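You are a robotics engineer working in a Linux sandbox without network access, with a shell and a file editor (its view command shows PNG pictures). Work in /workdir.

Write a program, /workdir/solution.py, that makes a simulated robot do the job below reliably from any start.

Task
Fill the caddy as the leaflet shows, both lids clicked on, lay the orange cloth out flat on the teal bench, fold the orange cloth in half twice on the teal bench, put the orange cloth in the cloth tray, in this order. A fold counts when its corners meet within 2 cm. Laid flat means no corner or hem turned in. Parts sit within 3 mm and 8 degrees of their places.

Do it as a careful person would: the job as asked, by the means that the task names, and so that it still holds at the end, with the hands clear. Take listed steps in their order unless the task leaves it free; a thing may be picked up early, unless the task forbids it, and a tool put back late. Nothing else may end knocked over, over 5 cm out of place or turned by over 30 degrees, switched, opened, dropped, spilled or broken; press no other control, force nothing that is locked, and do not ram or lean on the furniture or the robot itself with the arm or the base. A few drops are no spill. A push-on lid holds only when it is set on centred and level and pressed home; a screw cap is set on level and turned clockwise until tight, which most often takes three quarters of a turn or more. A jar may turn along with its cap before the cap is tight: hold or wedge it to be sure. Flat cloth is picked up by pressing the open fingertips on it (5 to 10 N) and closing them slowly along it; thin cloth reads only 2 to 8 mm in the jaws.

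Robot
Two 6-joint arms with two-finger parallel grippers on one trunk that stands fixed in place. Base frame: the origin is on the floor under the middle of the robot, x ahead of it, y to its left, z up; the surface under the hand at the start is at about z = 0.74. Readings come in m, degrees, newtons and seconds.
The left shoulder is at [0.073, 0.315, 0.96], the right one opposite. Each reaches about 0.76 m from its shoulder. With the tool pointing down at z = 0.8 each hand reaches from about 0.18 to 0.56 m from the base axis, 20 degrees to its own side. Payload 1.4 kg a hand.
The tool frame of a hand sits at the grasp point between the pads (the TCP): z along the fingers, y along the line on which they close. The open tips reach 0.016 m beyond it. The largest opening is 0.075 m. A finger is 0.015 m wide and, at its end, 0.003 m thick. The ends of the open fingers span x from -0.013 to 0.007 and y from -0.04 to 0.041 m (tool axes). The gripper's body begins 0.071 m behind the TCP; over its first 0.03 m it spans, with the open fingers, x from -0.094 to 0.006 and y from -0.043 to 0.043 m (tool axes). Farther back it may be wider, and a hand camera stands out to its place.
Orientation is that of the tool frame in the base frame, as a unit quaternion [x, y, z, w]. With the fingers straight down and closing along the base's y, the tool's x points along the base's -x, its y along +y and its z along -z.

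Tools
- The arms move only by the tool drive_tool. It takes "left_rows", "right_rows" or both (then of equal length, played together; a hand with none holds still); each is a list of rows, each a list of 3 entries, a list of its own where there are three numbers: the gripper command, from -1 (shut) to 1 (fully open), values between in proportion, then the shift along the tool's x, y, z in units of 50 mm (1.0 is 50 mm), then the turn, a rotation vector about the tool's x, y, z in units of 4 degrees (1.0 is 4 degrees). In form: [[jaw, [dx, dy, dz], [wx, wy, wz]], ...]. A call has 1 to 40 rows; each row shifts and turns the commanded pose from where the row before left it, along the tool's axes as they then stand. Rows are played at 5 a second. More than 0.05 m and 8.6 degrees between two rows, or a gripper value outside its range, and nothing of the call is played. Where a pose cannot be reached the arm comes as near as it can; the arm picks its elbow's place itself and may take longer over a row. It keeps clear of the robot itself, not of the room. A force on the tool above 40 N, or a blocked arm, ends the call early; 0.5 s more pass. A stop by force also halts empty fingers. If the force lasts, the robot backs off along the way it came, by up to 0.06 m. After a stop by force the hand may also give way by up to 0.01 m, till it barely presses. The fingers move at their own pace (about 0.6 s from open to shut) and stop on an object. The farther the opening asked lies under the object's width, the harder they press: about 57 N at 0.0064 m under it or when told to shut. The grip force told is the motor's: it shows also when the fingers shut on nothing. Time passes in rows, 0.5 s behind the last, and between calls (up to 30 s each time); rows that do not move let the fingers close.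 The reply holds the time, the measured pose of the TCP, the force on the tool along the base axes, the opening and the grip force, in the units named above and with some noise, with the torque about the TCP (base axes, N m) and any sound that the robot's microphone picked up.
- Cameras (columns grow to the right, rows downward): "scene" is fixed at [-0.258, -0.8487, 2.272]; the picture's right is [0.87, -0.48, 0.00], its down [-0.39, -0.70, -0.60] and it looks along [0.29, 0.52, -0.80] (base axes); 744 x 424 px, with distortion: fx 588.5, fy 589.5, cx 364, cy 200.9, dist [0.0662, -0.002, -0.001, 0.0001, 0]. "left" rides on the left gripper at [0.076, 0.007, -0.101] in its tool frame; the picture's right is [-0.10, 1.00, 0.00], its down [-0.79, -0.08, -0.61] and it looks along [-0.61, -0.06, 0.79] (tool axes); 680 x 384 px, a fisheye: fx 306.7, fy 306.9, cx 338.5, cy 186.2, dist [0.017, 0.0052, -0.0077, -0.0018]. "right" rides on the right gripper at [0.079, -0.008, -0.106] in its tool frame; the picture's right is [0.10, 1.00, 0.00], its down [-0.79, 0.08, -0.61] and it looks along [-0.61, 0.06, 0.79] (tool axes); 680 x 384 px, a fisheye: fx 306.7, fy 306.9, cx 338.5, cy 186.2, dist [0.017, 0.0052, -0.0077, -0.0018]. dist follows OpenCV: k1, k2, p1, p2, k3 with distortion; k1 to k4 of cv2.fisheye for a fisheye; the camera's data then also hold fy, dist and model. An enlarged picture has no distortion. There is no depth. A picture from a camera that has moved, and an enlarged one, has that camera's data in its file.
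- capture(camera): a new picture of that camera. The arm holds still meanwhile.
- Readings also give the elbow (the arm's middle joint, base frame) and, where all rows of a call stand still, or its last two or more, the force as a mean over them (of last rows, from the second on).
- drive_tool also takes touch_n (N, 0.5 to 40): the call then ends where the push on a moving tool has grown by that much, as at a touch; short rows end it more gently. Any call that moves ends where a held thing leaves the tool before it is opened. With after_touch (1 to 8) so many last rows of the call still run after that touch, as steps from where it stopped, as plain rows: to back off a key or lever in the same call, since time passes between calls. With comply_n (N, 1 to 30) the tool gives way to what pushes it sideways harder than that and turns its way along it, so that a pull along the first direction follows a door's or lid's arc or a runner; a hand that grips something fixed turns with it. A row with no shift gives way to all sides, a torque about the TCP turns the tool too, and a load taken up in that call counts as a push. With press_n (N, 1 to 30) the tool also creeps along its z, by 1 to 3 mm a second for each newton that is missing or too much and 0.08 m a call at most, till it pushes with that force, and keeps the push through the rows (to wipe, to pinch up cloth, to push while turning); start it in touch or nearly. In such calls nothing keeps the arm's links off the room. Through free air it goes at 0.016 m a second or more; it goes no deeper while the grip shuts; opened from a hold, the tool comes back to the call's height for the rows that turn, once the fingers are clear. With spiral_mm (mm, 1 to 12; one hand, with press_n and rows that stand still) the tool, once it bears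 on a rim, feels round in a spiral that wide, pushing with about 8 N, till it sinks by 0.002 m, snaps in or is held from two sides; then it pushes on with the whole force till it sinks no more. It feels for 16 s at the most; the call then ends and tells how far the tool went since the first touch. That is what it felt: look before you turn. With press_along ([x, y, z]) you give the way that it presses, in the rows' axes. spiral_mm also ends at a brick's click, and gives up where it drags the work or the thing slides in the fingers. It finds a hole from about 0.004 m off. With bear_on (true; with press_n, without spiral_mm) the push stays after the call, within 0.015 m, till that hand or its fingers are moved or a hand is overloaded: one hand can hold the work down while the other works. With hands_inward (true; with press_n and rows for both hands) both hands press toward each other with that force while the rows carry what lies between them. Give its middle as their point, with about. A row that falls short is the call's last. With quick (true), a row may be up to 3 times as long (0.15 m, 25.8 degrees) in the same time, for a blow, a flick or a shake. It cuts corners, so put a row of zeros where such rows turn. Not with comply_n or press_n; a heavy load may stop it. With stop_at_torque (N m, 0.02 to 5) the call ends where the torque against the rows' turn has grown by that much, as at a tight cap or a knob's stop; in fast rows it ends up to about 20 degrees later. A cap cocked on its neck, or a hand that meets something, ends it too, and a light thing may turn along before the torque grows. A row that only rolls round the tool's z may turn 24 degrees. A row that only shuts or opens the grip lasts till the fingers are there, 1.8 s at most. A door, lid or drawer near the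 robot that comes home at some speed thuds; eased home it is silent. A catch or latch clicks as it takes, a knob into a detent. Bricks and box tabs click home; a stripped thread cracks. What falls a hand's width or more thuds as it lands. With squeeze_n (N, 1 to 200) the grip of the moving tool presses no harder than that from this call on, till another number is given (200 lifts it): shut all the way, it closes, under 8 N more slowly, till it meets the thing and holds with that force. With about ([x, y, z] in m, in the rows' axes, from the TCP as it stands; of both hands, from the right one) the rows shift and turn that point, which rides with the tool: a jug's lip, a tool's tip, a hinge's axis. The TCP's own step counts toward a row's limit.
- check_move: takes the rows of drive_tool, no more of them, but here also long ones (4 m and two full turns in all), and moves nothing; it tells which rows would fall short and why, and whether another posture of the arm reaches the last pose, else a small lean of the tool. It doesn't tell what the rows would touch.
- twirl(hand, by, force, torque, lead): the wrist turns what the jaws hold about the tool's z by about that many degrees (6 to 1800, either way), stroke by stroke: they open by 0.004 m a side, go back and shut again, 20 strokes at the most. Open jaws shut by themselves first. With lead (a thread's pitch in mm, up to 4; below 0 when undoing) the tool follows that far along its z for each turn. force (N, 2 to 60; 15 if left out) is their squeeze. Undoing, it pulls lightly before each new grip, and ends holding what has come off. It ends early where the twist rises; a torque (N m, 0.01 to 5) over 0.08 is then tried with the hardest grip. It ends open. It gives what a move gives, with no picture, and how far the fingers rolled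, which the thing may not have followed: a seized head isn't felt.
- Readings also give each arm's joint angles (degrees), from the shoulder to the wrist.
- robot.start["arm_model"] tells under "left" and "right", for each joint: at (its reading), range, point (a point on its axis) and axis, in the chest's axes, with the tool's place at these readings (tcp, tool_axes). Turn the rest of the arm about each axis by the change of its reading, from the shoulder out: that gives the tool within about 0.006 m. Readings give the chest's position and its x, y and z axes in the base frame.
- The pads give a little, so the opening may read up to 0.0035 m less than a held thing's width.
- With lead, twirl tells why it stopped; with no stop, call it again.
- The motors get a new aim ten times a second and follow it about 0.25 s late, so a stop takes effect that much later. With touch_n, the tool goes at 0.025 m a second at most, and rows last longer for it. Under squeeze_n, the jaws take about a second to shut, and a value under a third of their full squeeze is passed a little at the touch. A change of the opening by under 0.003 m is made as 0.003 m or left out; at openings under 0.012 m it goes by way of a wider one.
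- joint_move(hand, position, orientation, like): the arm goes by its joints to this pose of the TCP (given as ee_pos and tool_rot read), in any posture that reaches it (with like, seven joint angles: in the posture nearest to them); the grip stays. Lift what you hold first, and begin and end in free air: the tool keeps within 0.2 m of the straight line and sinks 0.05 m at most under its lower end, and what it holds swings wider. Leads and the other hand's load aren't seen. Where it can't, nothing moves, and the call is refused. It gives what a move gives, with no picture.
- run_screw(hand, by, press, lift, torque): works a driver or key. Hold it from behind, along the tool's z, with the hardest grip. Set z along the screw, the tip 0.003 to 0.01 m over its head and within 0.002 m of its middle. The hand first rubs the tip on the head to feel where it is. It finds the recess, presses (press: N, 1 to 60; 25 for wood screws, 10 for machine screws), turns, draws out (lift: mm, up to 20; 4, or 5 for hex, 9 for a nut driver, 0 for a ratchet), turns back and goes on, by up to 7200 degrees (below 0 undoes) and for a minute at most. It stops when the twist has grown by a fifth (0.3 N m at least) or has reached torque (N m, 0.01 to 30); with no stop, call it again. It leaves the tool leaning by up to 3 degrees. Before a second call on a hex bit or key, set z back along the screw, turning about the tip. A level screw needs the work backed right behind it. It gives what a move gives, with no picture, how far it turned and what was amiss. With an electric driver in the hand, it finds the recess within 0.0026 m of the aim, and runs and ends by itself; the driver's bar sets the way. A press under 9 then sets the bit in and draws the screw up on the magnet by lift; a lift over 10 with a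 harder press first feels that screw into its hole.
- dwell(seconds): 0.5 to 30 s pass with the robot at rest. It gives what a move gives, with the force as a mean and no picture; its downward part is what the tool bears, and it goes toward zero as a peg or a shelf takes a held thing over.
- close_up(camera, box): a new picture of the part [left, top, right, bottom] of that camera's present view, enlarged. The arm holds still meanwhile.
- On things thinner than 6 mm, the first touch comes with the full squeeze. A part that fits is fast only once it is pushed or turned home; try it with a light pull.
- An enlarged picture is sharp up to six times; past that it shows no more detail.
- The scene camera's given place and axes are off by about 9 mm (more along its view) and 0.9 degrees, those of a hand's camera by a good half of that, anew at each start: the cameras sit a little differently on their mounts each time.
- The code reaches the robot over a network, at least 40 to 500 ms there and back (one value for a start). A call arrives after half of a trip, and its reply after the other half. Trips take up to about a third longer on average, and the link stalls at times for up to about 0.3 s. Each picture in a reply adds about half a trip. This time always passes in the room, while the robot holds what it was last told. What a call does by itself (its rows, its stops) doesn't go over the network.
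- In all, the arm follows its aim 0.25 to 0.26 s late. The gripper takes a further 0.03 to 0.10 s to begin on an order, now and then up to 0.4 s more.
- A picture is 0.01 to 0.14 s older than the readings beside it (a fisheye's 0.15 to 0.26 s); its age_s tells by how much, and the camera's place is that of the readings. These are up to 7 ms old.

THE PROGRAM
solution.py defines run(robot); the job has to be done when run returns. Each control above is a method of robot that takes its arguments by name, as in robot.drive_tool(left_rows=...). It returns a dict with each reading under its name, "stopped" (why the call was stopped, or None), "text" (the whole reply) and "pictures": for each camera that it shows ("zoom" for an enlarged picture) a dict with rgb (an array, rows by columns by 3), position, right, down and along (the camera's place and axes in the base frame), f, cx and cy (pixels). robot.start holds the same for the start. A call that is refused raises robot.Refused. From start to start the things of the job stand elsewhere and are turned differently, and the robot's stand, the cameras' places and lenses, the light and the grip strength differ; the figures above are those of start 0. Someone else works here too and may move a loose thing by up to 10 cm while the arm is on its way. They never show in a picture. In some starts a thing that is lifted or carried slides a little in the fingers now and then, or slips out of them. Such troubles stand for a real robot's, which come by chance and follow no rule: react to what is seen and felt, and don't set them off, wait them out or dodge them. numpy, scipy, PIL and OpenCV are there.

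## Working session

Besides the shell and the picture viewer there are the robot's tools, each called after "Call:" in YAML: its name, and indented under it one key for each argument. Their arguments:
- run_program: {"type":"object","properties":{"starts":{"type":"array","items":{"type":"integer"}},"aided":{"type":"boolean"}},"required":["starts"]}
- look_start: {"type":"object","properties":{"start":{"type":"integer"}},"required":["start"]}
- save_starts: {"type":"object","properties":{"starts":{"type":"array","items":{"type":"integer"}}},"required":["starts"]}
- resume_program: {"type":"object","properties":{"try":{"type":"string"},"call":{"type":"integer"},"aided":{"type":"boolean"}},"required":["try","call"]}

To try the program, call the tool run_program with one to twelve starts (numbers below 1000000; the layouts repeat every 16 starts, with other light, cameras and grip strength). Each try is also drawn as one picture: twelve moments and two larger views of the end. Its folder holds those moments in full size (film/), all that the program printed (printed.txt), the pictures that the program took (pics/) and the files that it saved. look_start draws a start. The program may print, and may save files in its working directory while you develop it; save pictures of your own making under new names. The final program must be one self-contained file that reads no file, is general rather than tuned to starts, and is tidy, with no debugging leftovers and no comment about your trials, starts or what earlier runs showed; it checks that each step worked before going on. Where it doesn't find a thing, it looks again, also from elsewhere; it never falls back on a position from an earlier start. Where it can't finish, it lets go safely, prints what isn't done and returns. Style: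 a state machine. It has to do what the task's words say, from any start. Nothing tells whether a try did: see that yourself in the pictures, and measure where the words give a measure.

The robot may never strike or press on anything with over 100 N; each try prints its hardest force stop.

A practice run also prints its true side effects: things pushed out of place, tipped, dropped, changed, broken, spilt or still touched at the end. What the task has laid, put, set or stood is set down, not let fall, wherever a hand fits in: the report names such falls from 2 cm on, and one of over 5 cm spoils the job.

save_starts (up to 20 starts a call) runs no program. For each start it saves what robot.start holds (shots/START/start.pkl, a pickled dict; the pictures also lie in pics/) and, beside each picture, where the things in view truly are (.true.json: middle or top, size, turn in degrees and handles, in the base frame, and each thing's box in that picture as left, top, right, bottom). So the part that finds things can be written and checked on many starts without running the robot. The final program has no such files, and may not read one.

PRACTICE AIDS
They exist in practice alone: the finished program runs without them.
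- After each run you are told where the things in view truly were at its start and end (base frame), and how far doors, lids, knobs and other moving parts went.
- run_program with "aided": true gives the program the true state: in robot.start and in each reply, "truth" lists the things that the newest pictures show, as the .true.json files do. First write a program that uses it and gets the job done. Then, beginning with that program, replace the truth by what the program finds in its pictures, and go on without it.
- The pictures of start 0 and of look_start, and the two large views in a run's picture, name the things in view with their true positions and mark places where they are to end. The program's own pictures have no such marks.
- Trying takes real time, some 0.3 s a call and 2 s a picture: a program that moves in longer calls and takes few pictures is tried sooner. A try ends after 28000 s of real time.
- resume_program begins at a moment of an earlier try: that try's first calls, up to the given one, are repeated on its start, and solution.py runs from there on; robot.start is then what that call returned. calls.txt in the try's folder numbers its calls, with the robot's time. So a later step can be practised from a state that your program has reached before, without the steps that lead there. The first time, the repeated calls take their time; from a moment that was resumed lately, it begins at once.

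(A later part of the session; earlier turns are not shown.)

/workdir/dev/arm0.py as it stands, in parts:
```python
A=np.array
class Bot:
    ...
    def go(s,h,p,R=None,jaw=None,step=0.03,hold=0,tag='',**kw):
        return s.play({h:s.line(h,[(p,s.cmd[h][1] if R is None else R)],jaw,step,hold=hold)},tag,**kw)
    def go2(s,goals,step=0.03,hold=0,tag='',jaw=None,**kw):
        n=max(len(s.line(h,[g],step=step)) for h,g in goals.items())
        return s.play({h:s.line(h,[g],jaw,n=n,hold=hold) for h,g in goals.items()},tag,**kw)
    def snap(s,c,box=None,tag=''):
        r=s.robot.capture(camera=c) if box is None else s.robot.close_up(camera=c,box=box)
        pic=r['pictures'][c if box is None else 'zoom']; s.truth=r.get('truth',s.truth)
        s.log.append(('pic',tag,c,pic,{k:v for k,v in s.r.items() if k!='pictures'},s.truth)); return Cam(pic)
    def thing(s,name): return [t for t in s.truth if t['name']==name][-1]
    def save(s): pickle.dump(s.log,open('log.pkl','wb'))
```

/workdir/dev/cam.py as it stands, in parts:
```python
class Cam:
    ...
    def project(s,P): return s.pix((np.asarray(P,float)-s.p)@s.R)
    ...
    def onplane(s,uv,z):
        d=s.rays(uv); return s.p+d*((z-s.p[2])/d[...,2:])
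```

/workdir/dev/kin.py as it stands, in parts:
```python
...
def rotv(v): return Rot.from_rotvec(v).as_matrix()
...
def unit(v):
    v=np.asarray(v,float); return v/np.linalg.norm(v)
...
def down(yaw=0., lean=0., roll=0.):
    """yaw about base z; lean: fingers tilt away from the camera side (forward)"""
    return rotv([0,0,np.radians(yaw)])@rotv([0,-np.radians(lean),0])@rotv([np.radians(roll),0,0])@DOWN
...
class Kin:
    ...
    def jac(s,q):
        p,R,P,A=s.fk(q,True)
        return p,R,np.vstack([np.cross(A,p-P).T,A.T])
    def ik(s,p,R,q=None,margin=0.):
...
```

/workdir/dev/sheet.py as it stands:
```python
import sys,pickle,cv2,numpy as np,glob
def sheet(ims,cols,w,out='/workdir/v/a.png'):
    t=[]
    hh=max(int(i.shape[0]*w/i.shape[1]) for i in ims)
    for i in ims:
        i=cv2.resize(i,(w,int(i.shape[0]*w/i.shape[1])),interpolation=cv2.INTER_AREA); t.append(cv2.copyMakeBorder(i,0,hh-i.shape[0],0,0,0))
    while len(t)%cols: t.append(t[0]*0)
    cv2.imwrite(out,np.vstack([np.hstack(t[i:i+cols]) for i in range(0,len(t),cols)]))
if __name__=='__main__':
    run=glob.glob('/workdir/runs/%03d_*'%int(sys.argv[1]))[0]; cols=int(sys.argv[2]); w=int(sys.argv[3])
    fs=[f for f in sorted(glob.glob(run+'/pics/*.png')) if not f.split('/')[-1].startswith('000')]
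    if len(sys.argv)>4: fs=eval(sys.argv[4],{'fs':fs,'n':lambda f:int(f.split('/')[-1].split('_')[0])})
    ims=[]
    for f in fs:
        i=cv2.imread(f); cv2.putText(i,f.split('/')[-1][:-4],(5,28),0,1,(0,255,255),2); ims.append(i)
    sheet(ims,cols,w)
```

Call:
run_program:
  starts: [0,2,9,13]
  aided: true

```text
start 0: the program ran to its end; ended at 74 s after 49 calls; force stops 0; side effects: none; picture: runs/005_start0/film.png
truly, at the start (base frame, m): blue pump dispenser middle [0.301, 0.291, 0.777], turned 115.0 degrees; white swab tube middle [0.367, 0.352, 0.779], turned 116.0 degrees; yellow cleaner dropper middle [0.385, 0.423, 0.785], turned -160.0 degrees; red dust blower middle [0.371, 0.285, 0.79], turned 88.0 degrees; steel dispenser lid middle [0.235, 0.328, 0.747], turned -95.0 degrees; green tube lid middle [0.36, 0.19, 0.747], turned -172.0 degrees; orange cloth middle [0.378, -0.047, 0.756], its own corners [[0.403, -0.012, 0.741], [0.451, -0.062, 0.741], [0.28, -0.117, 0.741], [0.263, 0.033, 0.743]], 31% lying open; teal bench top [0.49, 0.1, 0.74], turned -90.0 degrees; cloth tray top [0.385, -0.3, 0.744], turned -90.0 degrees; cleaning caddy middle [0.485, 0.36, 0.753], turned -90.0 degrees; cloth tray middle [0.385, -0.3, 0.752], turned -90.0 degrees
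truly, at the end (base frame, m): blue pump dispenser middle [0.301, 0.291, 0.777], turned 115.0 degrees; white swab tube middle [0.367, 0.352, 0.779], turned 116.0 degrees; yellow cleaner dropper middle [0.385, 0.423, 0.785], turned -160.0 degrees; red dust blower middle [0.371, 0.285, 0.79], turned 88.0 degrees; steel dispenser lid middle [0.235, 0.328, 0.747], turned -95.0 degrees; green tube lid middle [0.36, 0.19, 0.747], turned -172.0 degrees; orange cloth middle [0.378, -0.047, 0.756], its own corners [[0.403, -0.012, 0.741], [0.451, -0.062, 0.741], [0.28, -0.117, 0.741], [0.263, 0.033, 0.743]], 31% lying open; teal bench top [0.49, 0.1, 0.74], turned -90.0 degrees; cloth tray top [0.385, -0.3, 0.744], turned -90.0 degrees; cloth tray middle [0.385, -0.3, 0.752], turned -90.0 degrees; cleaning caddy middle [0.485, 0.36, 0.753], turned -90.0 degrees; leaflet middle [0.657, 0.419, 0.873], turned -84.0 degrees

start 2: the program ran to its end; ended at 57 s after 49 calls; force stops 0; side effects: none; picture: runs/005_start2/film.png
truly, at the start (base frame, m): blue pump dispenser middle [0.413, 0.322, 0.777], turned -68.0 degrees; white swab tube middle [0.389, 0.248, 0.779], turned -22.0 degrees; yellow cleaner dropper middle [0.452, 0.469, 0.785], turned -152.0 degrees; red dust blower middle [0.48, 0.157, 0.79], turned -32.0 degrees; steel dispenser lid middle [0.352, 0.42, 0.747], turned -159.0 degrees; green tube lid middle [0.309, 0.345, 0.747], turned 142.0 degrees; orange cloth middle [0.433, -0.058, 0.758], its own corners [[0.456, -0.034, 0.741], [0.484, -0.102, 0.741], [0.317, -0.062, 0.741], [0.383, 0.083, 0.742]], 31% lying open; teal bench top [0.54, 0.05, 0.74], turned -90.0 degrees; cloth tray top [0.435, -0.35, 0.744], turned -90.0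 degrees; cleaning caddy middle [0.535, 0.31, 0.753], turned -90.0 degrees; cloth tray middle [0.435, -0.35, 0.752], turned -90.0 degrees; leaflet middle [0.71, 0.327, 0.873], turned -91.0 degrees
truly, at the end (base frame, m): blue pump dispenser middle [0.413, 0.322, 0.777], turned -68.0 degrees; white swab tube middle [0.389, 0.248, 0.779], turned -22.0 degrees; yellow cleaner dropper middle [0.452, 0.469, 0.785], turned -152.0 degrees; red dust blower middle [0.48, 0.157, 0.79], turned -32.0 degrees; steel dispenser lid middle [0.352, 0.42, 0.747], turned -159.0 degrees; green tube lid middle [0.309, 0.345, 0.747], turned 142.0 degrees; orange cloth middle [0.433, -0.058, 0.758], its own corners [[0.456, -0.034, 0.741], [0.484, -0.102, 0.741], [0.317, -0.062, 0.741], [0.383, 0.083, 0.742]], 31% lying open; teal bench top [0.54, 0.05, 0.74], turned -90.0 degrees; cloth tray top [0.435, -0.35, 0.744], turned -90.0 degrees; cloth tray middle [0.435, -0.35, 0.752], turned -90.0 degrees; cleaning caddy middle [0.535, 0.31, 0.753], turned -90.0 degrees

start 9: the program ran to its end; ended at 82 s after 49 calls; force stops 0; side effects: none; picture: runs/005_start9/film.png
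truly, at the start (base frame, m): blue pump dispenser middle [0.419, 0.514, 0.777], turned 38.0 degrees; white swab tube middle [0.364, 0.417, 0.779], turned 110.0 degrees; yellow cleaner dropper middle [0.381, 0.652, 0.785], turned 176.0 degrees; red dust blower middle [0.457, 0.261, 0.79], turned 120.0 degrees; steel dispenser lid middle [0.513, 0.63, 0.747], turned -21.0 degrees; green tube lid middle [0.442, 0.333, 0.747], turned -107.0 degrees; orange cloth middle [0.478, 0.11, 0.759], its own corners [[0.499, 0.149, 0.741], [0.555, 0.091, 0.74], [0.4, 0.015, 0.741], [0.365, 0.199, 0.742]], 30% lying open; teal bench top [0.54, 0.2, 0.74], turned -90.0 degrees; cloth tray top [0.435, -0.2, 0.744], turned -90.0 degrees; cloth tray middle [0.435, -0.2, 0.752], turned -90.0 degrees; cleaning caddy middle [0.535, 0.46, 0.753], turned -90.0 degrees
truly, at the end (base frame, m): blue pump dispenser middle [0.419, 0.514, 0.777], turned 38.0 degrees; white swab tube middle [0.364, 0.417, 0.779], turned 110.0 degrees; yellow cleaner dropper middle [0.381, 0.652, 0.785], turned 176.0 degrees; red dust blower middle [0.457, 0.261, 0.79], turned 120.0 degrees; steel dispenser lid middle [0.513, 0.63, 0.747], turned -21.0 degrees; green tube lid middle [0.442, 0.333, 0.747], turned -107.0 degrees; orange cloth middle [0.478, 0.11, 0.759], its own corners [[0.499, 0.149, 0.741], [0.555, 0.091, 0.74], [0.4, 0.015, 0.741], [0.365, 0.199, 0.742]], 30% lying open; teal bench top [0.54, 0.2, 0.74], turned -90.0 degrees; cloth tray top [0.435, -0.2, 0.744], turned -90.0 degrees; cloth tray middle [0.435, -0.2, 0.752], turned -90.0 degrees; cleaning caddy middle [0.535, 0.46, 0.753], turned -90.0 degrees

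start 13: the program ran to its end; ended at 84 s after 49 calls; force stops 0; side effects: none; picture: runs/005_start13/film.png
truly, at the start (base frame, m): blue pump dispenser middle [0.263, 0.338, 0.777], turned -93.0 degrees; white swab tube middle [0.331, 0.197, 0.779], turned 113.0 degrees; yellow cleaner dropper middle [0.427, 0.521, 0.785], turned 60.0 degrees; red dust blower middle [0.327, 0.395, 0.79], turned 13.0 degrees; steel dispenser lid middle [0.269, 0.251, 0.747], turned 61.0 degrees; green tube lid middle [0.214, 0.118, 0.747], turned -151.0 degrees; orange cloth middle [0.417, 0.025, 0.759], its own corners [[0.458, 0.048, 0.741], [0.475, -0.031, 0.741], [0.311, 0.048, 0.741], [0.368, 0.17, 0.742]], 31% lying open; teal bench top [0.44, 0.1, 0.74], turned -90.0 degrees; cloth tray top [0.335, -0.3, 0.744], turned -90.0 degrees; cleaning caddy middle [0.435, 0.36, 0.753], turned -90.0 degrees; cloth tray middle [0.335, -0.3, 0.752], turned -90.0 degrees; leaflet middle [0.605, 0.484, 0.873], turned -91.0 degrees
truly, at the end (base frame, m): blue pump dispenser middle [0.263, 0.338, 0.777], turned -93.0 degrees; white swab tube middle [0.331, 0.197, 0.779], turned 113.0 degrees; yellow cleaner dropper middle [0.427, 0.521, 0.785], turned 60.0 degrees; red dust blower middle [0.327, 0.395, 0.79], turned 13.0 degrees; steel dispenser lid middle [0.269, 0.251, 0.747], turned 61.0 degrees; green tube lid middle [0.214, 0.118, 0.747], turned -151.0 degrees; orange cloth middle [0.417, 0.025, 0.759], its own corners [[0.458, 0.048, 0.741], [0.475, -0.031, 0.741], [0.311, 0.048, 0.741], [0.368, 0.17, 0.742]], 31% lying open; teal bench top [0.44, 0.1, 0.74], turned -90.0 degrees; cloth tray top [0.335, -0.3, 0.744], turned -90.0 degrees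; cleaning caddy middle [0.435, 0.36, 0.753], turned -90.0 degrees; cloth tray middle [0.335, -0.3, 0.752], turned -90.0 degrees; leaflet middle [0.605, 0.484, 0.873], turned -91.0 degrees
```

```bash
cd /workdir; ls runs; python3 dev/sheet.py 5 4 370 "fs[:16]"
```

```text
002_start3
003_start3
004_start4
005_start0
005_start13
005_start2
005_start9
```

View /workdir/v/a.png

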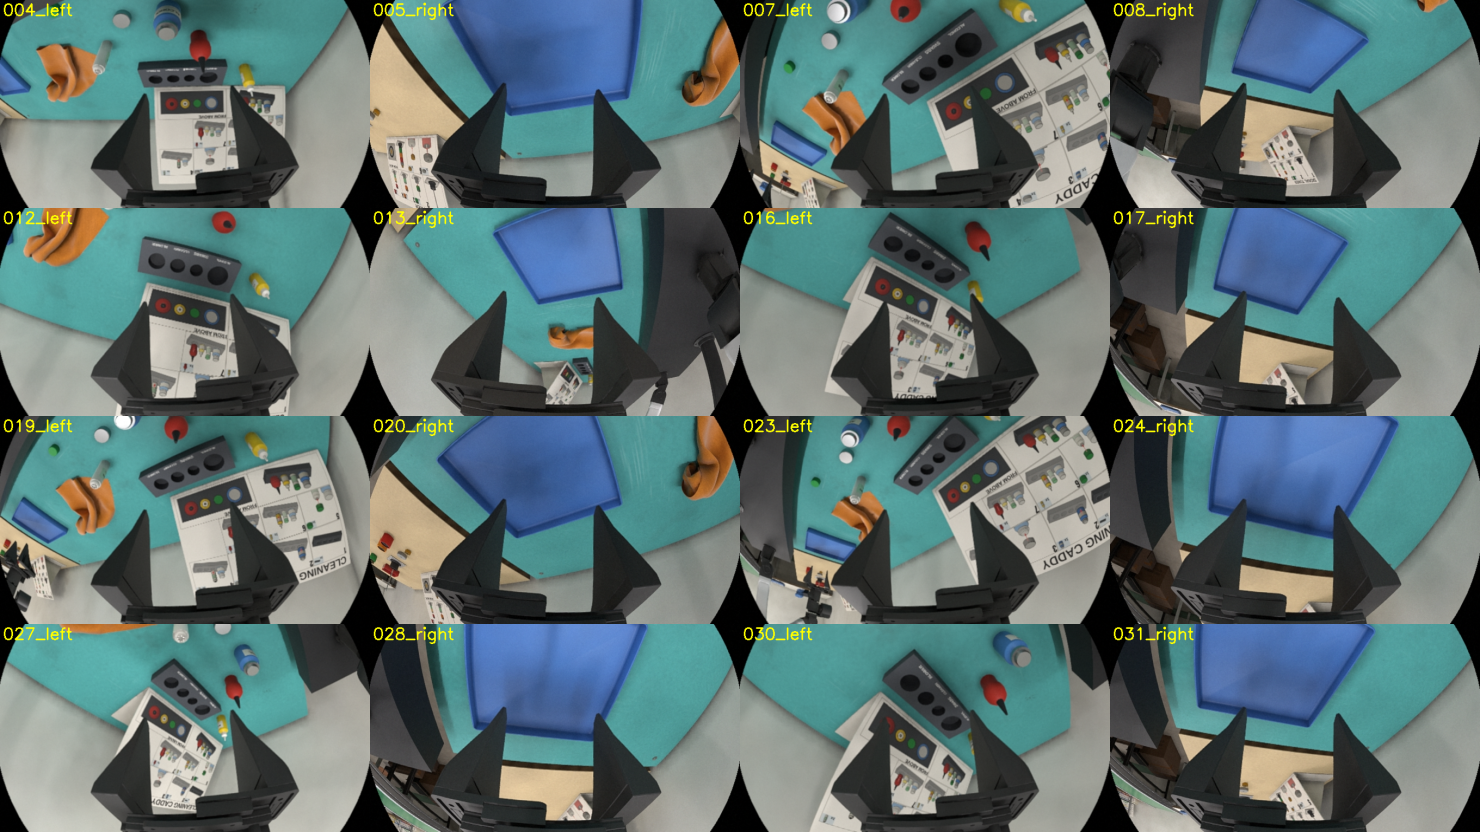

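```bash
cd /workdir/dev && cat > a2.py <<'E'
from kin import *
import glob
np.set_printoptions(precision=2,suppress=True,linewidth=160)
for d in sorted(glob.glob('../runs/005_*')):
    log=pickle.load(open(d+'/log.pkl','rb')); st=log[0][1]
    for h in('left','right'):
        k=Kin(st['arm_model'][h],np.array(st['chest position'])); D=[];T=[];S=[]; qp=k.q0
        for e in log:
            if e[0]!='move': continue
            r=e[4]; qm=np.radians(r[h+'_joint angles'])[J]
            qc,_=k.ik(*e[2][h],qm); p,R,Jm=k.jac(qm)
            tau=Jm.T@np.r_[r.get(h+'_mean force',r[h+'_force']),r[h+'_torque']]
            D.append(np.degrees(qc-qm)); T.append(tau); S.append(np.sign(qm-qp)); qp=qm
        D,T,S=map(np.array,(D,T,S))
        kp=(D*T).sum(0)/(D*D).sum(0)
        print(d[-7:],h,'|d|',np.median(np.abs(D),0),'max',np.abs(D).max(0),'mean',D.mean(0),'kp',-kp*57.3,'res deg',(T/kp-D).std(0))
print(np.c_[D,S])
E
python3 a2.py
```

```text
_start0 left |d| [0.42 1.33 1.09 1.09 0.69 0.97] max [0.79 1.63 1.96 1.38 0.91 1.16] mean [ 0.08  0.34 -0.62  0.52 -0.1  -0.03] kp [ 24.38 -24.73  56.57 -31.9   -2.36   6.32] res deg [0.28 0.55 0.39 1.38 2.68 1.17]
_start0 right |d| [0.37 0.81 0.86 0.78 0.75 0.67] max [0.61 1.27 1.5  1.76 1.03 1.13] mean [-0.06  0.23 -0.31  0.28 -0.   -0.04] kp [ 14.53 -10.21  45.87   3.94  -1.31   2.11] res deg [0.33 1.56 0.56 8.65 3.4  2.24]
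start13 left |d| [0.43 0.86 0.89 0.59 0.69 0.8 ] max [0.61 1.24 1.25 0.97 0.98 1.2 ] mean [ 0.03  0.25 -0.26  0.05 -0.01  0.12] kp [ 22.61 -22.95  67.74 -50.8   -3.64   6.13] res deg [0.16 0.4  0.21 0.39 1.24 0.82]
start13 right |d| [0.28 0.79 1.02 0.67 0.65 0.68] max [0.71 1.53 1.33 1.21 1.03 1.17] mean [-0.05  0.04 -0.34  0.11  0.14  0.06] kp [21.78 -5.46 51.56 -6.45 -5.14  3.81] res deg [0.24 3.1  0.29 4.46 0.72 1.26]
_start2 left |d| [0.53 1.6  1.43 0.82 1.   1.04] max [10.21 48.58 42.59 15.69 10.78 41.91] mean [  0.82  17.54 -12.88  -2.44  -0.12  -2.94] kp [-0.36 -0.16  0.79 -0.31 -0.37  0.12] res deg [ 33.32 182.23  83.72 157.72  19.42  61.14]
_start2 right |d| [0.62 1.41 1.16 0.8  1.01 1.1 ] max [ 35.93  25.83  60.96  36.18  23.53 155.15] mean [  6.81   2.79  -8.98   5.07   1.67 -44.73] kp [-0.22 -0.07  0.33 -0.56  0.22  0.02] res deg [ 45.29 317.79 186.92  78.05  16.1  360.2 ]
_start9 left |d| [0.5  1.19 0.94 0.86 1.04 0.88] max [25.14 47.47 41.95 13.53 19.11 55.82] mean [ 5.37 11.81 -8.77 -2.41  2.3   3.6 ] kp [ 0.65 -0.21  1.12 -0.43 -0.8   0.11] res deg [ 13.97 142.54  61.11 122.54   5.85  78.29]
_start9 right |d| [0.32 1.47 0.95 0.84 0.88 0.84] max [ 26.13  26.92  40.63  27.02  20.28 135.49] mean [  3.26   1.08  -4.69   3.31   0.2  -26.  ] kp [-0.36 -0.06  0.02  0.33  0.1   0.03] res deg [  24.1   349.63 3575.82  140.32   26.68  218.08]
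[[  -0.11    0.61   -1.13    0.21   -0.6    -0.51   -1.     -1.      1.     -1.      1.     -1.  ]
 [   0.18    0.62   -0.39   -1.35    0.7     0.86    1.      1.     -1.     -1.      1.      1.  ]
 [   0.32    1.06   -0.53    0.31    0.97   -0.52    1.      1.     -1.      1.      1.     -1.  ]
 [  -0.28   -1.5     0.6    -0.84   -0.74    0.68   -1.     -1.      1.     -1.     -1.      1.  ]
 [   0.1    -1.41    0.85   -0.39    0.77   -0.94    1.     -1.      1.     -1.      1.     -1.  ]
 [  -0.3     0.57    0.94    0.42   -0.95    0.93   -1.      1.     -1.      1.     -1.      1.  ]
 [   0.14    1.1    -0.95    0.7     0.7     0.66    1.      1.     -1.      1.      1.      1.  ]
 [  -0.33   -1.67   -0.31    0.35   -0.81   -0.84   -1.     -1.     -1.      1.     -1.     -1.  ]
 [   0.19    1.47   -1.21   -0.04    0.65    0.74    1.      1.     -1.     -1.      1.      1.  ]
 [  -0.4    -1.58    1.47    0.32   -0.88   -0.77   -1.     -1.      1.      1.     -1.     -1.  ]
 [   0.24    1.1    -0.59   -1.24    0.9     0.77    1.      1.      1.     -1.      1.      1.  ]
 [  -0.33   -1.11    0.95   -1.15   -0.86    0.69   -1.     -1.      1.     -1.     -1.      1.  ]
 [   2.04  -21.43   16.5     3.69   -7.32    1.6    -1.     -1.      1.      1.     -1.      1.  ]
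 [  17.89   26.92  -31.15    9.27    9.09 -135.49   -1.     -1.      1.      0.     -1.      1.  ]
 [  13.47   -3.91   -7.95    7.69    8.5  -101.46   -1.      0.      0.      0.     -1.      0.  ]
 [  -3.44    3.51  -16.2    11.37  -20.28 -119.76    1.     -1.      1.     -1.      1.     -1.  ]
 [  26.13   14.04  -40.63   27.02   13.54  -88.75   -1.      1.     -1.     -1.     -1.      1.  ]]
```

```bash
cd /workdir/dev && python3 - <<'E'
import pickle,numpy as np
for d in ('005_start2','005_start9'):
    log=pickle.load(open(f'../runs/{d}/log.pkl','rb'))
    for e in log:
        if e[0]=='move':
            r=e[4]
            x=[l for l in r['text'].split('\n') if not any(k in l for k in('_ee_pos','_tool_rot','_force','_torque','_width','angles','elbow','chest','allow','mean force','time_s','head'))]
            if x or r['stopped']: print(d,r['time_s'],r['stopped'],x,e[2]['left'][0].round(2),e[2]['right'][0].round(2)); break
E
```

```text
005_start2 41.5 None ['right hand out of reach, approached as far as the arm can: row 7 (row 7: joint 6 at its end (1 is at the shoulder); short by 0.001 m and 4.0 degrees)'] [0.42 0.34 0.96] [ 0.44 -0.4   0.92]
005_start9 67.4 None ['right hand out of reach, approached as far as the arm can: row 4 (row 4: joint 6 at its end (1 is at the shoulder); short by 0.002 m and 7.0 degrees)'] [0.42 0.49 0.96] [ 0.44 -0.25  0.92]
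```

```bash
cd /workdir/dev && cat > e4.py <<'E'
def run(robot):
    b=Bot(robot)
    b.log.append(('start',{k:v for k,v in robot.start.items()}))
    try: work(b)
    finally: b.save()
def zoom_at(b,h,P,half,tag):
    c=b.snap(h,tag='wide'); 
    u=c.project(P); d=np.linalg.norm(A(P)-c.p); s=half/d*307
    b.snap(h,[int(max(0,u[0]-s)),int(max(0,u[1]-s)),int(min(680,u[0]+s)),int(min(384,u[1]+s))],tag)
def work(b):
    b.go2({'left':(A([0.36,0.2,0.93]),down()),'right':(A([0.36,-0.05,0.96]),down(70,40))})
    b.go('right',[0.36,0.0,1.02],down(85,70),hold=4)
    zoom_at(b,'right',[0.38,0.2,0.99],0.13,'side')
    b.go('left',[0.36,0.2,0.93],down(90),hold=4)
    zoom_at(b,'right',[0.36,0.2,0.99],0.13,'front')
    b.go('left',[0.33,0.42,0.95],down(0),hold=2)
    b.go('right',[0.40,0.08,0.88],down(70,55),hold=4)
    for n in ('blue pump dispenser','yellow cleaner dropper','steel dispenser lid'):
        zoom_at(b,'right',b.thing(n)['centre'],0.07,n)
    b.go('right',[0.3,-0.1,0.98],down(70,40))
    b.go('left',[0.38,0.40,0.88],down(0,20),hold=4)
    zoom_at(b,'left',b.thing('white swab tube')['centre'],0.065,'tube')
    b.go('left',[0.33,0.42,0.88],down(70,25),hold=4)
    zoom_at(b,'left',b.thing('red dust blower')['centre'],0.075,'blower')
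    b.go('left',[0.52,0.44,1.03],down(0,40),hold=4)
    zoom_at(b,'left',[0.69,0.46,0.88],0.13,'leaf')
E
cat kin.py cam.py arm0.py e4.py > ../solution.py
```

```text
(no output)
```

Call:
run_program:
  starts: [3]
  aided: true

```text
start 3: the program ran to its end; ended at 31 s after 25 calls; force stops 0; side effects: none; picture: runs/006_start3/film.png
truly, at the start (base frame, m): blue pump dispenser middle [0.459, 0.192, 0.777], turned -39.0 degrees; white swab tube middle [0.457, 0.419, 0.779], turned -93.0 degrees; yellow cleaner dropper middle [0.38, 0.205, 0.785], turned 100.0 degrees; red dust blower middle [0.35, 0.496, 0.79], turned -162.0 degrees; steel dispenser lid middle [0.316, 0.15, 0.747], turned -175.0 degrees; green tube lid middle [0.361, 0.384, 0.747], turned -82.0 degrees; orange cloth middle [0.509, 0.019, 0.757], its own corners [[0.547, 0.072, 0.741], [0.597, 0.004, 0.74], [0.432, -0.038, 0.741], [0.386, 0.119, 0.743]], 33% lying open; teal bench top [0.54, 0.1, 0.74], turned -90.0 degrees; cloth tray top [0.435, -0.3, 0.744], turned -90.0 degrees; cleaning caddy middle [0.535, 0.36, 0.753], turned -90.0 degrees; cloth tray middle [0.435, -0.3, 0.752], turned -90.0 degrees
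truly, at the end (base frame, m): blue pump dispenser middle [0.459, 0.192, 0.777], turned -39.0 degrees; white swab tube middle [0.457, 0.419, 0.779], turned -93.0 degrees; yellow cleaner dropper middle [0.38, 0.205, 0.785], turned 100.0 degrees; red dust blower middle [0.35, 0.496, 0.79], turned -162.0 degrees; steel dispenser lid middle [0.316, 0.15, 0.747], turned -175.0 degrees; green tube lid middle [0.361, 0.384, 0.747], turned -82.0 degrees; orange cloth middle [0.509, 0.019, 0.757], its own corners [[0.547, 0.072, 0.741], [0.597, 0.004, 0.74], [0.432, -0.038, 0.741], [0.386, 0.119, 0.743]], 33% lying open; teal bench top [0.54, 0.1, 0.74], turned -90.0 degrees; cloth tray top [0.435, -0.3, 0.744], turned -90.0 degrees; leaflet middle [0.714, 0.444, 0.873], turned -87.0 degrees; cleaning caddy middle [0.535, 0.36, 0.753], turned -90.0 degrees; cloth tray middle [0.435, -0.3, 0.752], turned -90.0 degrees
```

```bash
cd /workdir; python3 dev/sheet.py 6 4 450 "[f for f in fs if 'zoom' in f]"
```

```text
(no output)
```

View /workdir/v/a.png

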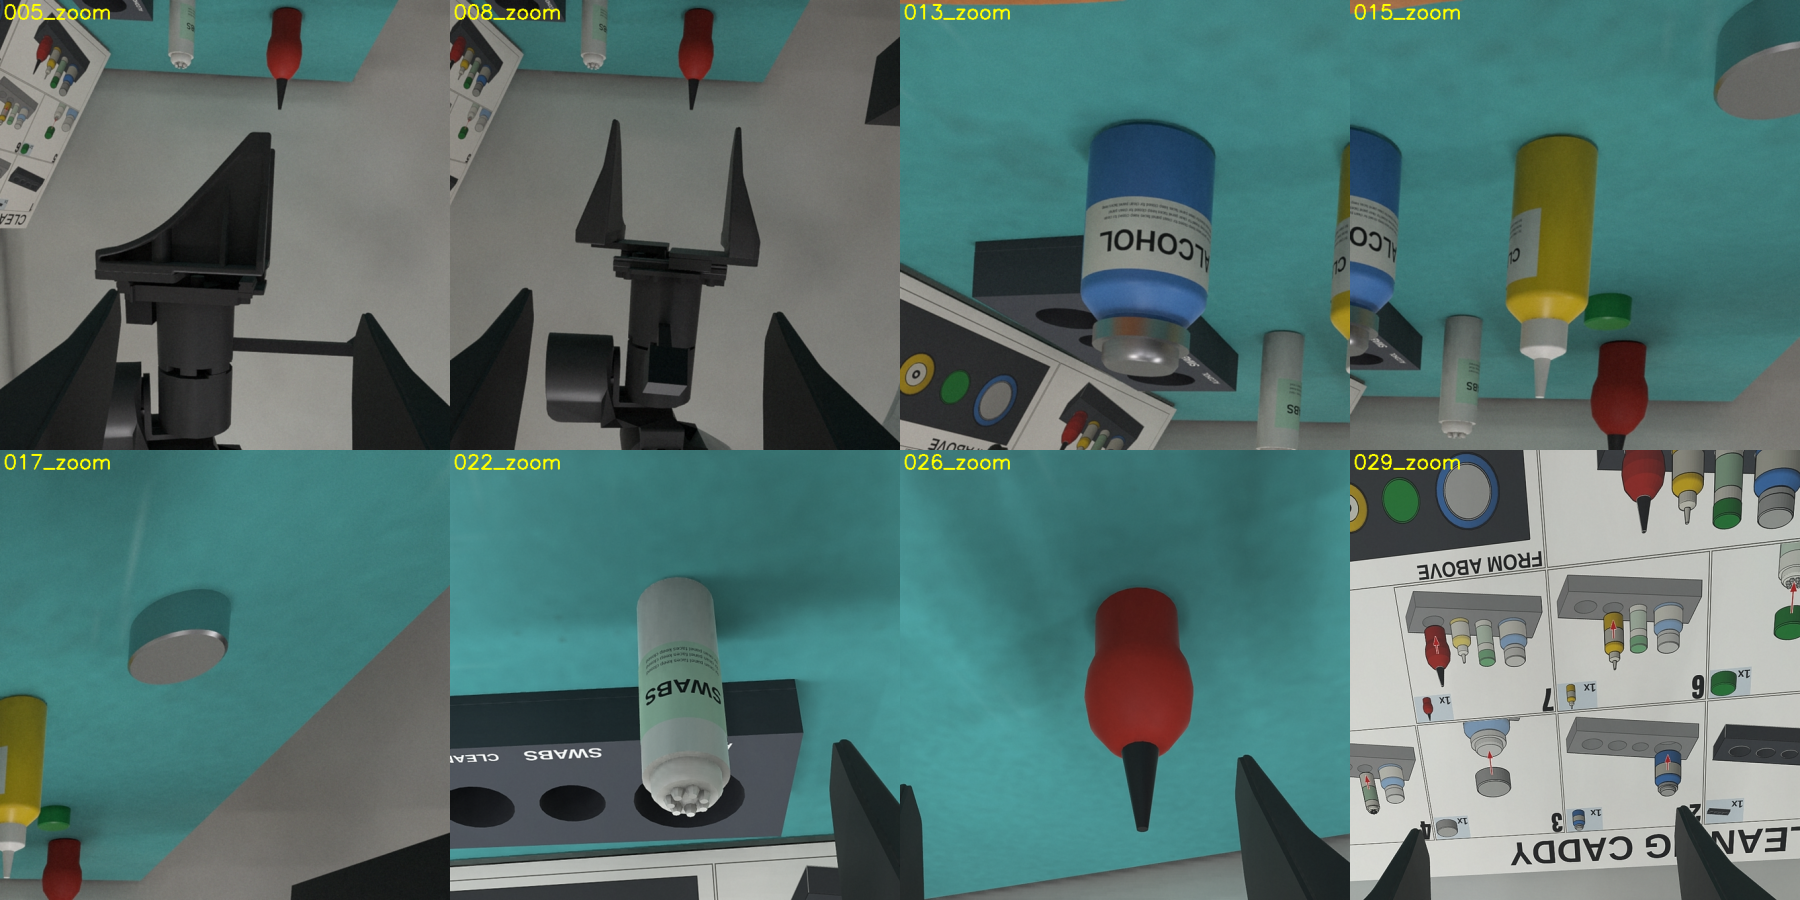

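```bash
cd /workdir/dev && cat > fit0.py <<'E'
from kin import *
exec(open('cam.py').read())
from scipy.optimize import least_squares
from scipy.ndimage import gaussian_filter1d
import glob
A=np.array
np.set_printoptions(precision=2,suppress=True,linewidth=170)
def seg(a,b,n,inw):
    t=np.linspace(0.04,0.96,n)[:,None]; a,b=A(a,float),A(b,float)
    return a+(b-a)*t,np.tile(unit(b-a),(n,1)),np.tile(inw,(n,1)).astype(float)
def ring(c,r,n):
    a=np.arange(n)*2*np.pi/n; u=np.c_[np.cos(a),np.sin(a),0*a]
    return c+r*u,np.c_[-u[:,1],u[:,0],0*a],-u
def cat(L): return [np.vstack(x) for x in zip(*L)]
def normals(cam,P,T,I):
    u=cam.project(P); t=cam.project(P+T*1e-4)-u; t/=np.linalg.norm(t,axis=1)[:,None]+1e-12
    n=np.c_[t[:,1],-t[:,0]]; s=np.sign(((cam.project(P+I*1e-4)-u)*n).sum(1)); return u,-n*s[:,None],t
def search(img,u,n,t,reach):
    """rise of img going outward"""
    s=np.arange(-reach-2,reach+2.01,0.5); prof=0
    for k in(-1.5,0,1.5):
        m=(u[:,None]+n[:,None]*s[None,:,None]+k*t[:,None]).astype(np.float32)
        prof=prof+cv2.remap(img,m[...,0],m[...,1],cv2.INTER_CUBIC,borderMode=cv2.BORDER_CONSTANT,borderValue=np.nan)/3
    g=np.nan_to_num(gaussian_filter1d(prof,1.3,axis=1,order=1))*2
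    w=g[:,4:-4]*np.exp(-0.5*(s[4:-4]/reach/1.2)**2); i=w.argmax(1)+4; r=np.arange(len(u))
    a,b,c=g[r,i-1],g[r,i],g[r,i+1]; ok=(b>=a)&(b>=c)&(b>0)
    d=s[i]+0.5*np.clip(0.5*(a-c)/np.minimum(a-2*b+c,-1e-9),-1,1)
    return d,np.where(ok,b,0)
def box_edges(cam,c,half,z0,z1,n=16):
    """outer silhouette of a box"""
    L=[]; sg=[(1,1),(-1,1),(-1,-1),(1,-1)]; cs=[A([c[0]+a*half[0],c[1]+b*half[1]]) for a,b in sg]; ns=[A(v,float) for v in([0,1,0],[-1,0,0],[0,-1,0],[1,0,0])]
    front=[(cam.p[:2]-cs[i])@ns[i][:2]>0 for i in range(4)]
    for i in range(4):
        a,b=cs[i],cs[(i+1)%4]; m=int(n*np.linalg.norm(a-b)/0.074)
        L.append(seg([*a,z0],[*b,z0],m,[0,0,1]) if front[i] else seg([*a,z1],[*b,z1],m,-ns[i]))
        if front[i]!=front[i-1]: L.append(seg([*a,z0],[*a,z1],5,-(ns[i-1] if front[i] else ns[i])))
    return cat(L)
def finger_mask(rgb):
    g=cv2.GaussianBlur(rgb.astype(np.float32),(0,0),1).max(2); m=np.zeros(g.shape,np.uint8)
    for pts in([(262,135),(285,135),(290,300),(400,280),(405,135),(435,135),(550,260),(550,384),(155,384),(155,270)],):
        cv2.fillPoly(m,[A(pts,np.int32)],1)
    return m
def moved(cam,x,p0,R0):
    cam.p=p0+x[:3]; cam.R=rotv(x[3:6])@R0
HOLES=A([[0.005,0.0665,0.0235],[0.005,0.015,0.0145],[0.005,-0.0235,0.0165],[0.005,-0.066,0.0175]])
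def fit_left(cam,C,B,holes,prior=None,draw=False):
    img=cam.rgb.astype(np.float32); G=img[...,1].copy(); Tl=(img[...,1]+img[...,2])/2-img[...,0]; Lg=np.log(img.mean(2)+5)*40
    fm=finger_mask(cam.rgb); p0,R0=cam.p.copy(),cam.R.copy(); x=np.zeros(6) if prior is None else prior.copy()
    for reach in(22,16,12,8,5,3,2,2):
        moved(cam,x,p0,R0)
        sets=[(box_edges(cam,C,(0.037,0.105),0.74,0.766),Tl if reach>4 else G,2)]
        if reach<9: sets.append((cat([ring(A([C[0]+h[0],C[1]+h[1],0.766]),h[2],24) for h in holes]),G,1))
        x0,x1,y0,y1=B[0]-.295,B[0]+.295,B[1]-.63,B[1]+.63
        sets.append((cat([seg([x0,y0,.74],[x0,y1,.74],60,[1,0,0]),seg([x1,y0,.74],[x1,y1,.74],60,[-1,0,0]),seg([x0,y1,.74],[x1,y1,.74],40,[0,-1,0]),seg([x0,y0,.74],[x1,y0,.74],30,[0,1,0])]),-Tl,4))
        PP=[];NN=[];QQ=[];ID=[]
        for k,((P,T,I),im,th) in enumerate(sets):
            u,n,t=normals(cam,P,T,I); ok=(u[:,0]>5)&(u[:,0]<675)&(u[:,1]>3)&(u[:,1]<380)&(np.hypot(u[:,0]-338,u[:,1]-186)<320)
            ok[ok]=fm[u[ok,1].astype(int),u[ok,0].astype(int)]==0
            if not ok.any(): continue
            P,u,n,t=P[ok],u[ok],n[ok],t[ok]; d,w=search(im,u,n,t,reach); ok=w>th
            PP.append(P[ok]);NN.append(n[ok]);QQ.append((u+n*d[:,None])[ok]);ID.append(np.full(ok.sum(),k))
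        PP,NN,QQ=map(np.vstack,(PP,NN,QQ)); ID=np.concatenate(ID)
        def res(x):
            moved(cam,x,p0,R0); return np.r_[((cam.project(PP)-QQ)*NN).sum(1),x[:3]/0.01*reach/8,x[3:]/0.06*reach/8]
        s=least_squares(res,x,loss='cauchy',f_scale=reach/6,x_scale=[.001]*3+[.005]*3); x=s.x
    r=res(x)[:-6]
    if draw:
        im=cv2.resize(cam.rgb[...,::-1],None,fx=2,fy=2)
        for q,e in zip(QQ,r): cv2.circle(im,(int(q[0]*2+1),int(q[1]*2+1)),2,(0,255,0) if abs(e)<0.7 else (0,0,255),-1)
        return x,r,im
    return x,r,(PP,NN,QQ,ID)
E
cat > a3.py <<'E'
from fit0 import *
from sheet import sheet
log=pickle.load(open('../runs/003_start3/log.pkl','rb'))
ims=[]
for i in (1,2,3,4,5):
    cam=Cam(log[i][2]); x,r,im=fit_left(cam,(0.535,0.36),(0.54,0.1),HOLES,draw=True); print(x[:3]*1e3,np.degrees(x[3:]),len(r),(abs(r)<0.7).mean())
    gx,gy=np.meshgrid(np.arange(0.535-.05,0.535+.05,0.0002),np.arange(0.36-.12,0.36+.12,0.0002),indexing='ij')
    m=cam.project(np.dstack([gx,gy,gx*0+0.766])).astype(np.float32); o=cv2.remap(cam.rgb[...,::-1],m[...,0],m[...,1],cv2.INTER_CUBIC)
    for h in HOLES: cv2.circle(o,(int((h[1]+.12)/.0002),int((h[0]+.05)/.0002)),int(h[2]/.0002),(0,255,255),1)
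    cv2.rectangle(o,(75,65),(1125,435),(0,255,255),1)
    if i in(2,3): ims.append(cv2.convertScaleAbs(o,alpha=1.8))
sheet(ims,1,900)
E
python3 a3.py
```

```text
[-4.23  5.77  9.59] [-2.74 -0.1   1.57] 155 0.7741935483870968
[-7.71  5.43  3.46] [-2.58 -0.43  1.11] 180 0.8222222222222222
[-9.62  0.9  -1.09] [-2.58 -0.72  0.7 ] 155 0.7935483870967742
[-1.87  0.24  6.53] [-2.76 -2.23  0.95] 135 0.8666666666666667
[-19.11  13.8   -2.81] [-2.41 -2.9   2.13] 173 0.8208092485549133
```

View /workdir/v/a.png

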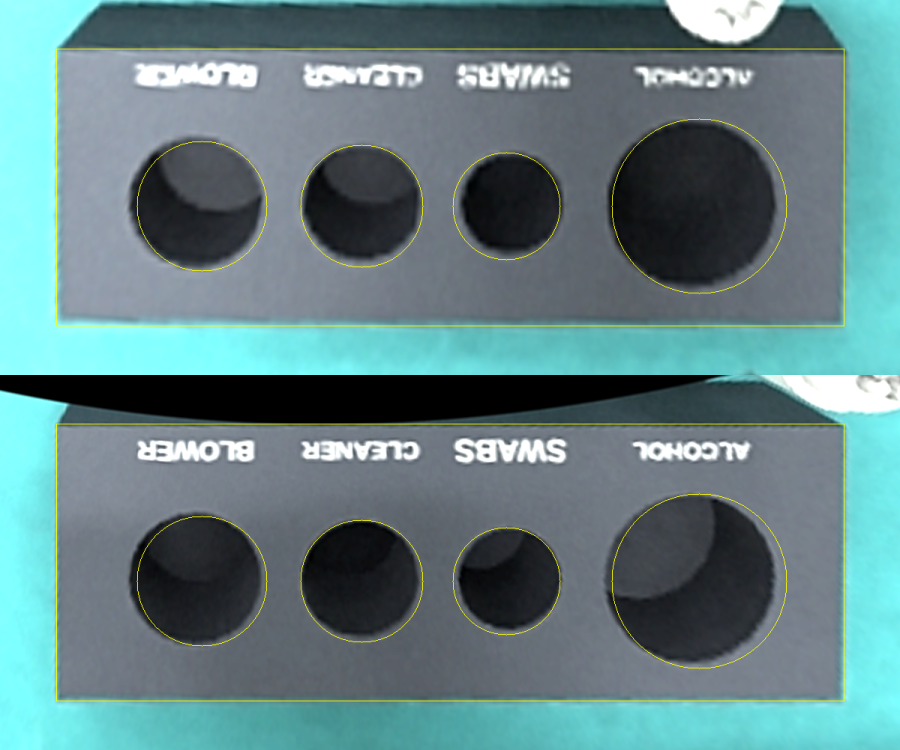

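```bash
cd /workdir/dev && cat > a4.py <<'E'
from fit0 import *
holes=A([[0.004,0.0645,0.0228],[0.004,0.016,0.0138],[0.004,-0.023,0.0158],[0.004,-0.067,0.0178]])
data={}
for it in range(2):
  H=[[] for _ in range(4)]
  for d in sorted(glob.glob('../runs/005_*')):
    log=pickle.load(open(d+'/log.pkl','rb')); st=log[0][1]; B=[t for t in st['truth'] if t['name']=='teal bench'][0]['top']; C=(B[0]-.005,B[1]+.26); out=[]
    for e in log:
        if e[0]!='pic' or e[2]!='left': continue
        cam=Cam(e[3]); p0,R0=cam.p.copy(),cam.R.copy()
        x,r,(P,N,Q,ID)=fit_left(cam,C,B,holes); good=(abs(r)<0.7)
        if good.mean()<0.75 or (good&(ID==1)).sum()<50 or (good&(ID==0)).sum()<50: continue
        out.append(dict(x=x,p0=p0,R0=R0,p=cam.p,R=cam.R,r=e[4],n=good.sum(),nb=(good&(ID==2)).sum(),pic=e[3]))
        W=cam.onplane(Q[ID==1],0.766)[:,:2]-C
        for k in range(4):
            w=W[abs(np.linalg.norm(W-holes[k,:2],axis=1)-holes[k,2])<0.0015]
            if len(w)>17:
                H[k].append(least_squares(lambda h:np.linalg.norm(w-h[:2],axis=1)-h[2],holes[k],loss='cauchy',f_scale=2e-4,x_scale=1e-3).x)
    data[d]=(st,out)
  holes=A([np.median(h,0) for h in H]); print(holes*1e3,[np.std(h,0)*1e3 for h in H])
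pickle.dump(data,open('poses.pkl','wb'))
for d,(st,out) in data.items():
    print(d)
    for o in out:
        R=Rot.from_quat(o['r']['left_tool_rot']).as_matrix()
        print('  ',o['x'][:3]*1e3,np.degrees(o['x'][3:]),'tool',np.degrees(R.T@o['x'][3:]),o['n'],o['nb'],A(o['r']['left_joint angles'])[J].round())
E
python3 a4.py
```

```text
[[  3.87  64.32  22.37]
 [  3.91  16.38  13.35]
 [  3.92 -23.48  15.39]
 [  3.9  -67.49  17.49]] [array([0.23, 0.3 , 0.19]), array([0.26, 0.23, 0.18]), array([0.24, 0.24, 0.14]), array([0.25, 0.26, 0.12])]
[[  3.91  64.29  22.31]
 [  3.92  16.37  13.27]
 [  3.92 -23.6   15.32]
 [  3.89 -67.66  17.35]] [array([0.21, 0.17, 0.21]), array([0.2 , 0.15, 0.2 ]), array([0.22, 0.18, 0.16]), array([0.22, 0.21, 0.19])]
../runs/005_start0
   [-24.67   5.12   8.05] [ 0.43 -2.68  0.96] tool [-2.08 -1.85 -0.76] 224 40 [ -9.  28.  83.  65.  86. -47.]
   [ -9.28 -10.33  15.35] [-0.73 -1.01  0.56] tool [ 1.08  0.21 -0.81] 225 7 [  5.  28.  66.  82. 102.  68.]
   [-15.72  -0.36  13.54] [0.61 0.22 0.87] tool [-0.68  0.45 -0.71] 235 28 [-18.  14.  88.  67.  81. -41.]
   [-9.91  4.6  17.5 ] [1.03 0.88 0.9 ] tool [-0.29  1.37 -0.82] 224 23 [-20.  20.  77.  76.  76. -67.]
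   [-16.62   8.57  16.38] [ 0.67 -2.43  0.91] tool [-2.44  0.08 -1.09] 203 18 [ -1.  35.  73.  74.  94. -77.]
   [-12.94   9.92  15.48] [ 0.81 -2.25  0.57] tool [-2.37  0.57 -0.34] 187 19 [-10.  35.  69.  75.  85. -94.]
   [-10.68   8.14  13.56] [1.11 0.3  0.71] tool [-0.52  1.13 -0.52] 208 32 [-25.  41.  57.  78.  70. -83.]
   [ -5.04 -10.06  17.32] [-1.04 -0.7   0.53] tool [ 0.82  0.76 -0.78] 228 12 [  7.  22.  76.  78. 104.  78.]
   [ -5.57 -10.49  18.01] [0.09 1.07 0.41] tool [-0.74  0.82 -0.29] 192 17 [-1. 16. 99. 59. 96. 34.]
   [-14.11  10.12  17.09] [ 0.44 -2.58  0.92] tool [-2.41  0.66 -1.21] 181 17 [  3.  28.  83.  67.  97. -91.]
   [-11.43   2.75  14.42] [-0.24  1.23  0.01] tool [ 0.39  1.18 -0.13] 232 24 [-16.   2. 106.  53.  82. -24.]
   [-8.47 -7.84 17.64] [-0.02  0.93  0.65] tool [-0.51  0.84 -0.57] 182 21 [ -3.  13. 104.  52.  94.  22.]
   [-15.96   1.42  13.28] [0.7  0.11 0.83] tool [-0.77  0.45 -0.63] 227 25 [-12.  19.  94.  55.  80. -40.]
   [-13.59  -0.33  14.93] [0.56 0.13 0.55] tool [-0.54  0.36 -0.46] 229 24 [-14.  24.  76.  72.  84. -38.]
   [-9.97 -4.49 16.46] [-0.28  1.25  0.55] tool [-0.21  1.28 -0.52] 227 22 [ -9.  11. 100.  53.  92.   5.]
../runs/005_start13
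   [-16.27  -1.67  -3.39] [-0.31 -1.21  2.48] tool [-0.75 -1.15 -2.42] 215 30 [-11.  18.  98.  61.  86. -49.]
   [ 3.89 -6.38  3.76] [-0.25  1.11  1.95] tool [-0.05  1.11 -1.96] 215 24 [-10.  25.  74.  82.  89.   8.]
   [ 4.83 -7.46  2.97] [-0.71  1.01  1.83] tool [-0.71  1.23 -1.69] 217 17 [  1.   2. 107.  58. 102.  43.]
   [-12.35  -6.59  -1.65] [-0.47 -0.22  2.18] tool [-0.22 -0.37 -2.2 ] 226 26 [-21.   1. 102.  66.  80. -44.]
   [-5.12  1.78  1.07] [-0.86  1.26  1.86] tool [ 0.96  0.21 -2.2 ] 192 18 [-23.  10.  90.  75.  75. -71.]
   [ 8.47 -8.13  6.22] [-0.22  1.12  1.8 ] tool [-1.26  0.83 -1.5 ] 217 20 [ 22.   1.  98.  77. 106.  76.]
   [ 7.4  -9.51  2.59] [-0.    1.14  1.84] tool [-1.16  0.68 -1.69] 196 16 [  3.  15. 100.  62.  97.  57.]
   [ 0.48 -6.75  3.05] [0.28 0.74 1.75] tool [ 0.03  0.74 -1.77] 184 22 [-5. 34. 74. 83. 91. -4.]
   [-1.8  -5.41  0.06] [-0.83 -0.93  1.87] tool [ 0.86  0.28 -2.06] 217 6 [  2.   8. 102.  66.  99.  62.]
   [ 0.28 -4.43  1.96] [-0.8  -1.06  1.88] tool [ 0.75  0.41 -2.14] 217 4 [  8.  11.  91.  75. 104.  79.]
   [ 1.85 -8.55  3.11] [-0.25  0.91  1.7 ] tool [-0.57  0.92 -1.62] 186 18 [ -1.   5. 112.  57.  96.  34.]
   [-16.21  12.48  -1.2 ] [-0.86 -2.23  2.16] tool [-2.02 -0.62 -2.43] 163 13 [  4.  17.  99.  63.  97. -91.]
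   [-8.1  -7.54 -1.71] [-0.72  0.22  1.82] tool [ 0.08  0.13 -1.97] 236 32 [-20.  -8. 116.  54.  81. -27.]
   [-1.22 -8.51  3.31] [-0.4   0.68  1.95] tool [-0.28  0.77 -1.93] 168 20 [ -4.   2. 117.  52.  94.  22.]
   [-12.02  -4.68  -2.03] [-0.41 -0.13  2.09] tool [-0.29 -0.29 -2.1 ] 222 25 [-14.   9. 106.  53.  80. -43.]
../runs/005_start2
   [-12.98   4.09  -0.79] [-0.65 -1.05  1.12] tool [-0.23 -1.22 -1.11] 218 39 [ -2.  40.  64.  72.  87. -40.]
   [-5.21  3.94  5.11] [-1.39  0.78  0.22] tool [ 0.37  1.52 -0.36] 231 18 [  8.  26.  78.  64. 104.  50.]
   [-5.87 -1.34  4.12] [-0.64  0.97  0.86] tool [ 0.75  0.64 -1.06] 222 28 [ -9.  21.  80.  68.  83. -31.]
   [-1.31 -0.83  7.22] [-0.46  1.79  1.01] tool [ 1.31  0.88 -1.4 ] 211 22 [-11.  28.  65.  78.  77. -58.]
   [-8.97  2.14  3.8 ] [-0.98 -0.71  0.47] tool [ 1.09  0.35 -0.62] 171 6 [ 8. 40. 63. 74. 96. 61.]
   [-2.11  2.38  7.02] [-1.22  0.86  0.47] tool [-0.23  1.49 -0.43] 232 17 [  8.  34.  68.  75. 100.  69.]
   [-5.76  2.85  5.08] [-1.12  0.74  0.05] tool [ 0.47  1.25 -0.1 ] 198 18 [ 6. 27. 84. 64. 97. 42.]
   [-0.83  3.62 12.03] [-1.11  2.02 -0.03] tool [-0.23  2.29 -0.06] 222 28 [  4. -21. 110.  71. 100.  37.]
   [-0.23 -2.67  9.93] [-0.55  1.59  0.49] tool [-0.24  1.65 -0.53] 192 28 [-3. -8. 98. 78. 92. 20.]
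../runs/005_start9
   [-0.79 11.31  2.48] [-1.32 -1.36 -1.52] tool [ 1.87 -1.31  0.84] 199 33 [-32.  -1. 111.  49.  80. -28.]
   [-12.92   9.05  -9.31] [-1.77 -4.47 -0.15] tool [-1.35 -4.61  0.27] 219 39 [-20.  50.  46.  81.  85. -58.]
   [-2.32  7.27  5.85] [-2.13 -0.43 -0.85] tool [2.01 1.15 0.27] 226 10 [-14.  27.  78.  60.  98.  29.]
   [-3.73  6.43 -1.63] [-0.88 -2.33 -0.51] tool [ 0.01 -2.49  0.47] 231 28 [-29.  34.  57.  79.  79. -52.]
   [-25.75   5.61 -13.68] [-1.98 -5.   -0.71] tool [ 5.21 -1.29 -0.81] 165 18 [  1.  17.  80.  74. 103.  55.]
   [-10.65   6.52   3.9 ] [-2.43 -2.36 -0.85] tool [3.42 0.61 0.35] 191 12 [-10.  40.  62.  72.  96.  44.]
   [-10.55   7.15   5.04] [-2.88 -2.17 -1.1 ] tool [3.46 1.41 0.54] 210 9 [-12.  34.  68.  72.  98.  48.]
   [-10.65   5.69   6.25] [-2.58 -2.28 -0.53] tool [ 2.99  1.76 -0.25] 210 0 [ -7.  35.  56.  82. 103.  64.]
   [-9.72 11.24  1.25] [-2.68 -2.14 -1.24] tool [ 3.56 -0.19  0.74] 191 20 [-15.  29.  81.  63.  94.  20.]
   [  5.51   6.42 -11.47] [-0.73 -2.59 -0.38] tool [ 0.44 -2.67  0.26] 183 75 [-48. -11. 104.  75.  71. -55.]
   [  4.41   6.81 -10.94] [-0.83 -2.64 -0.27] tool [ 0.47 -2.73  0.16] 181 71 [-44.  -8. 103.  72.  71. -52.]
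   [-2.8  11.55  6.07] [-1.21 -1.49 -1.27] tool [ 2.19 -0.49  0.51] 211 29 [-39. -16. 105.  69.  84.  -3.]
```

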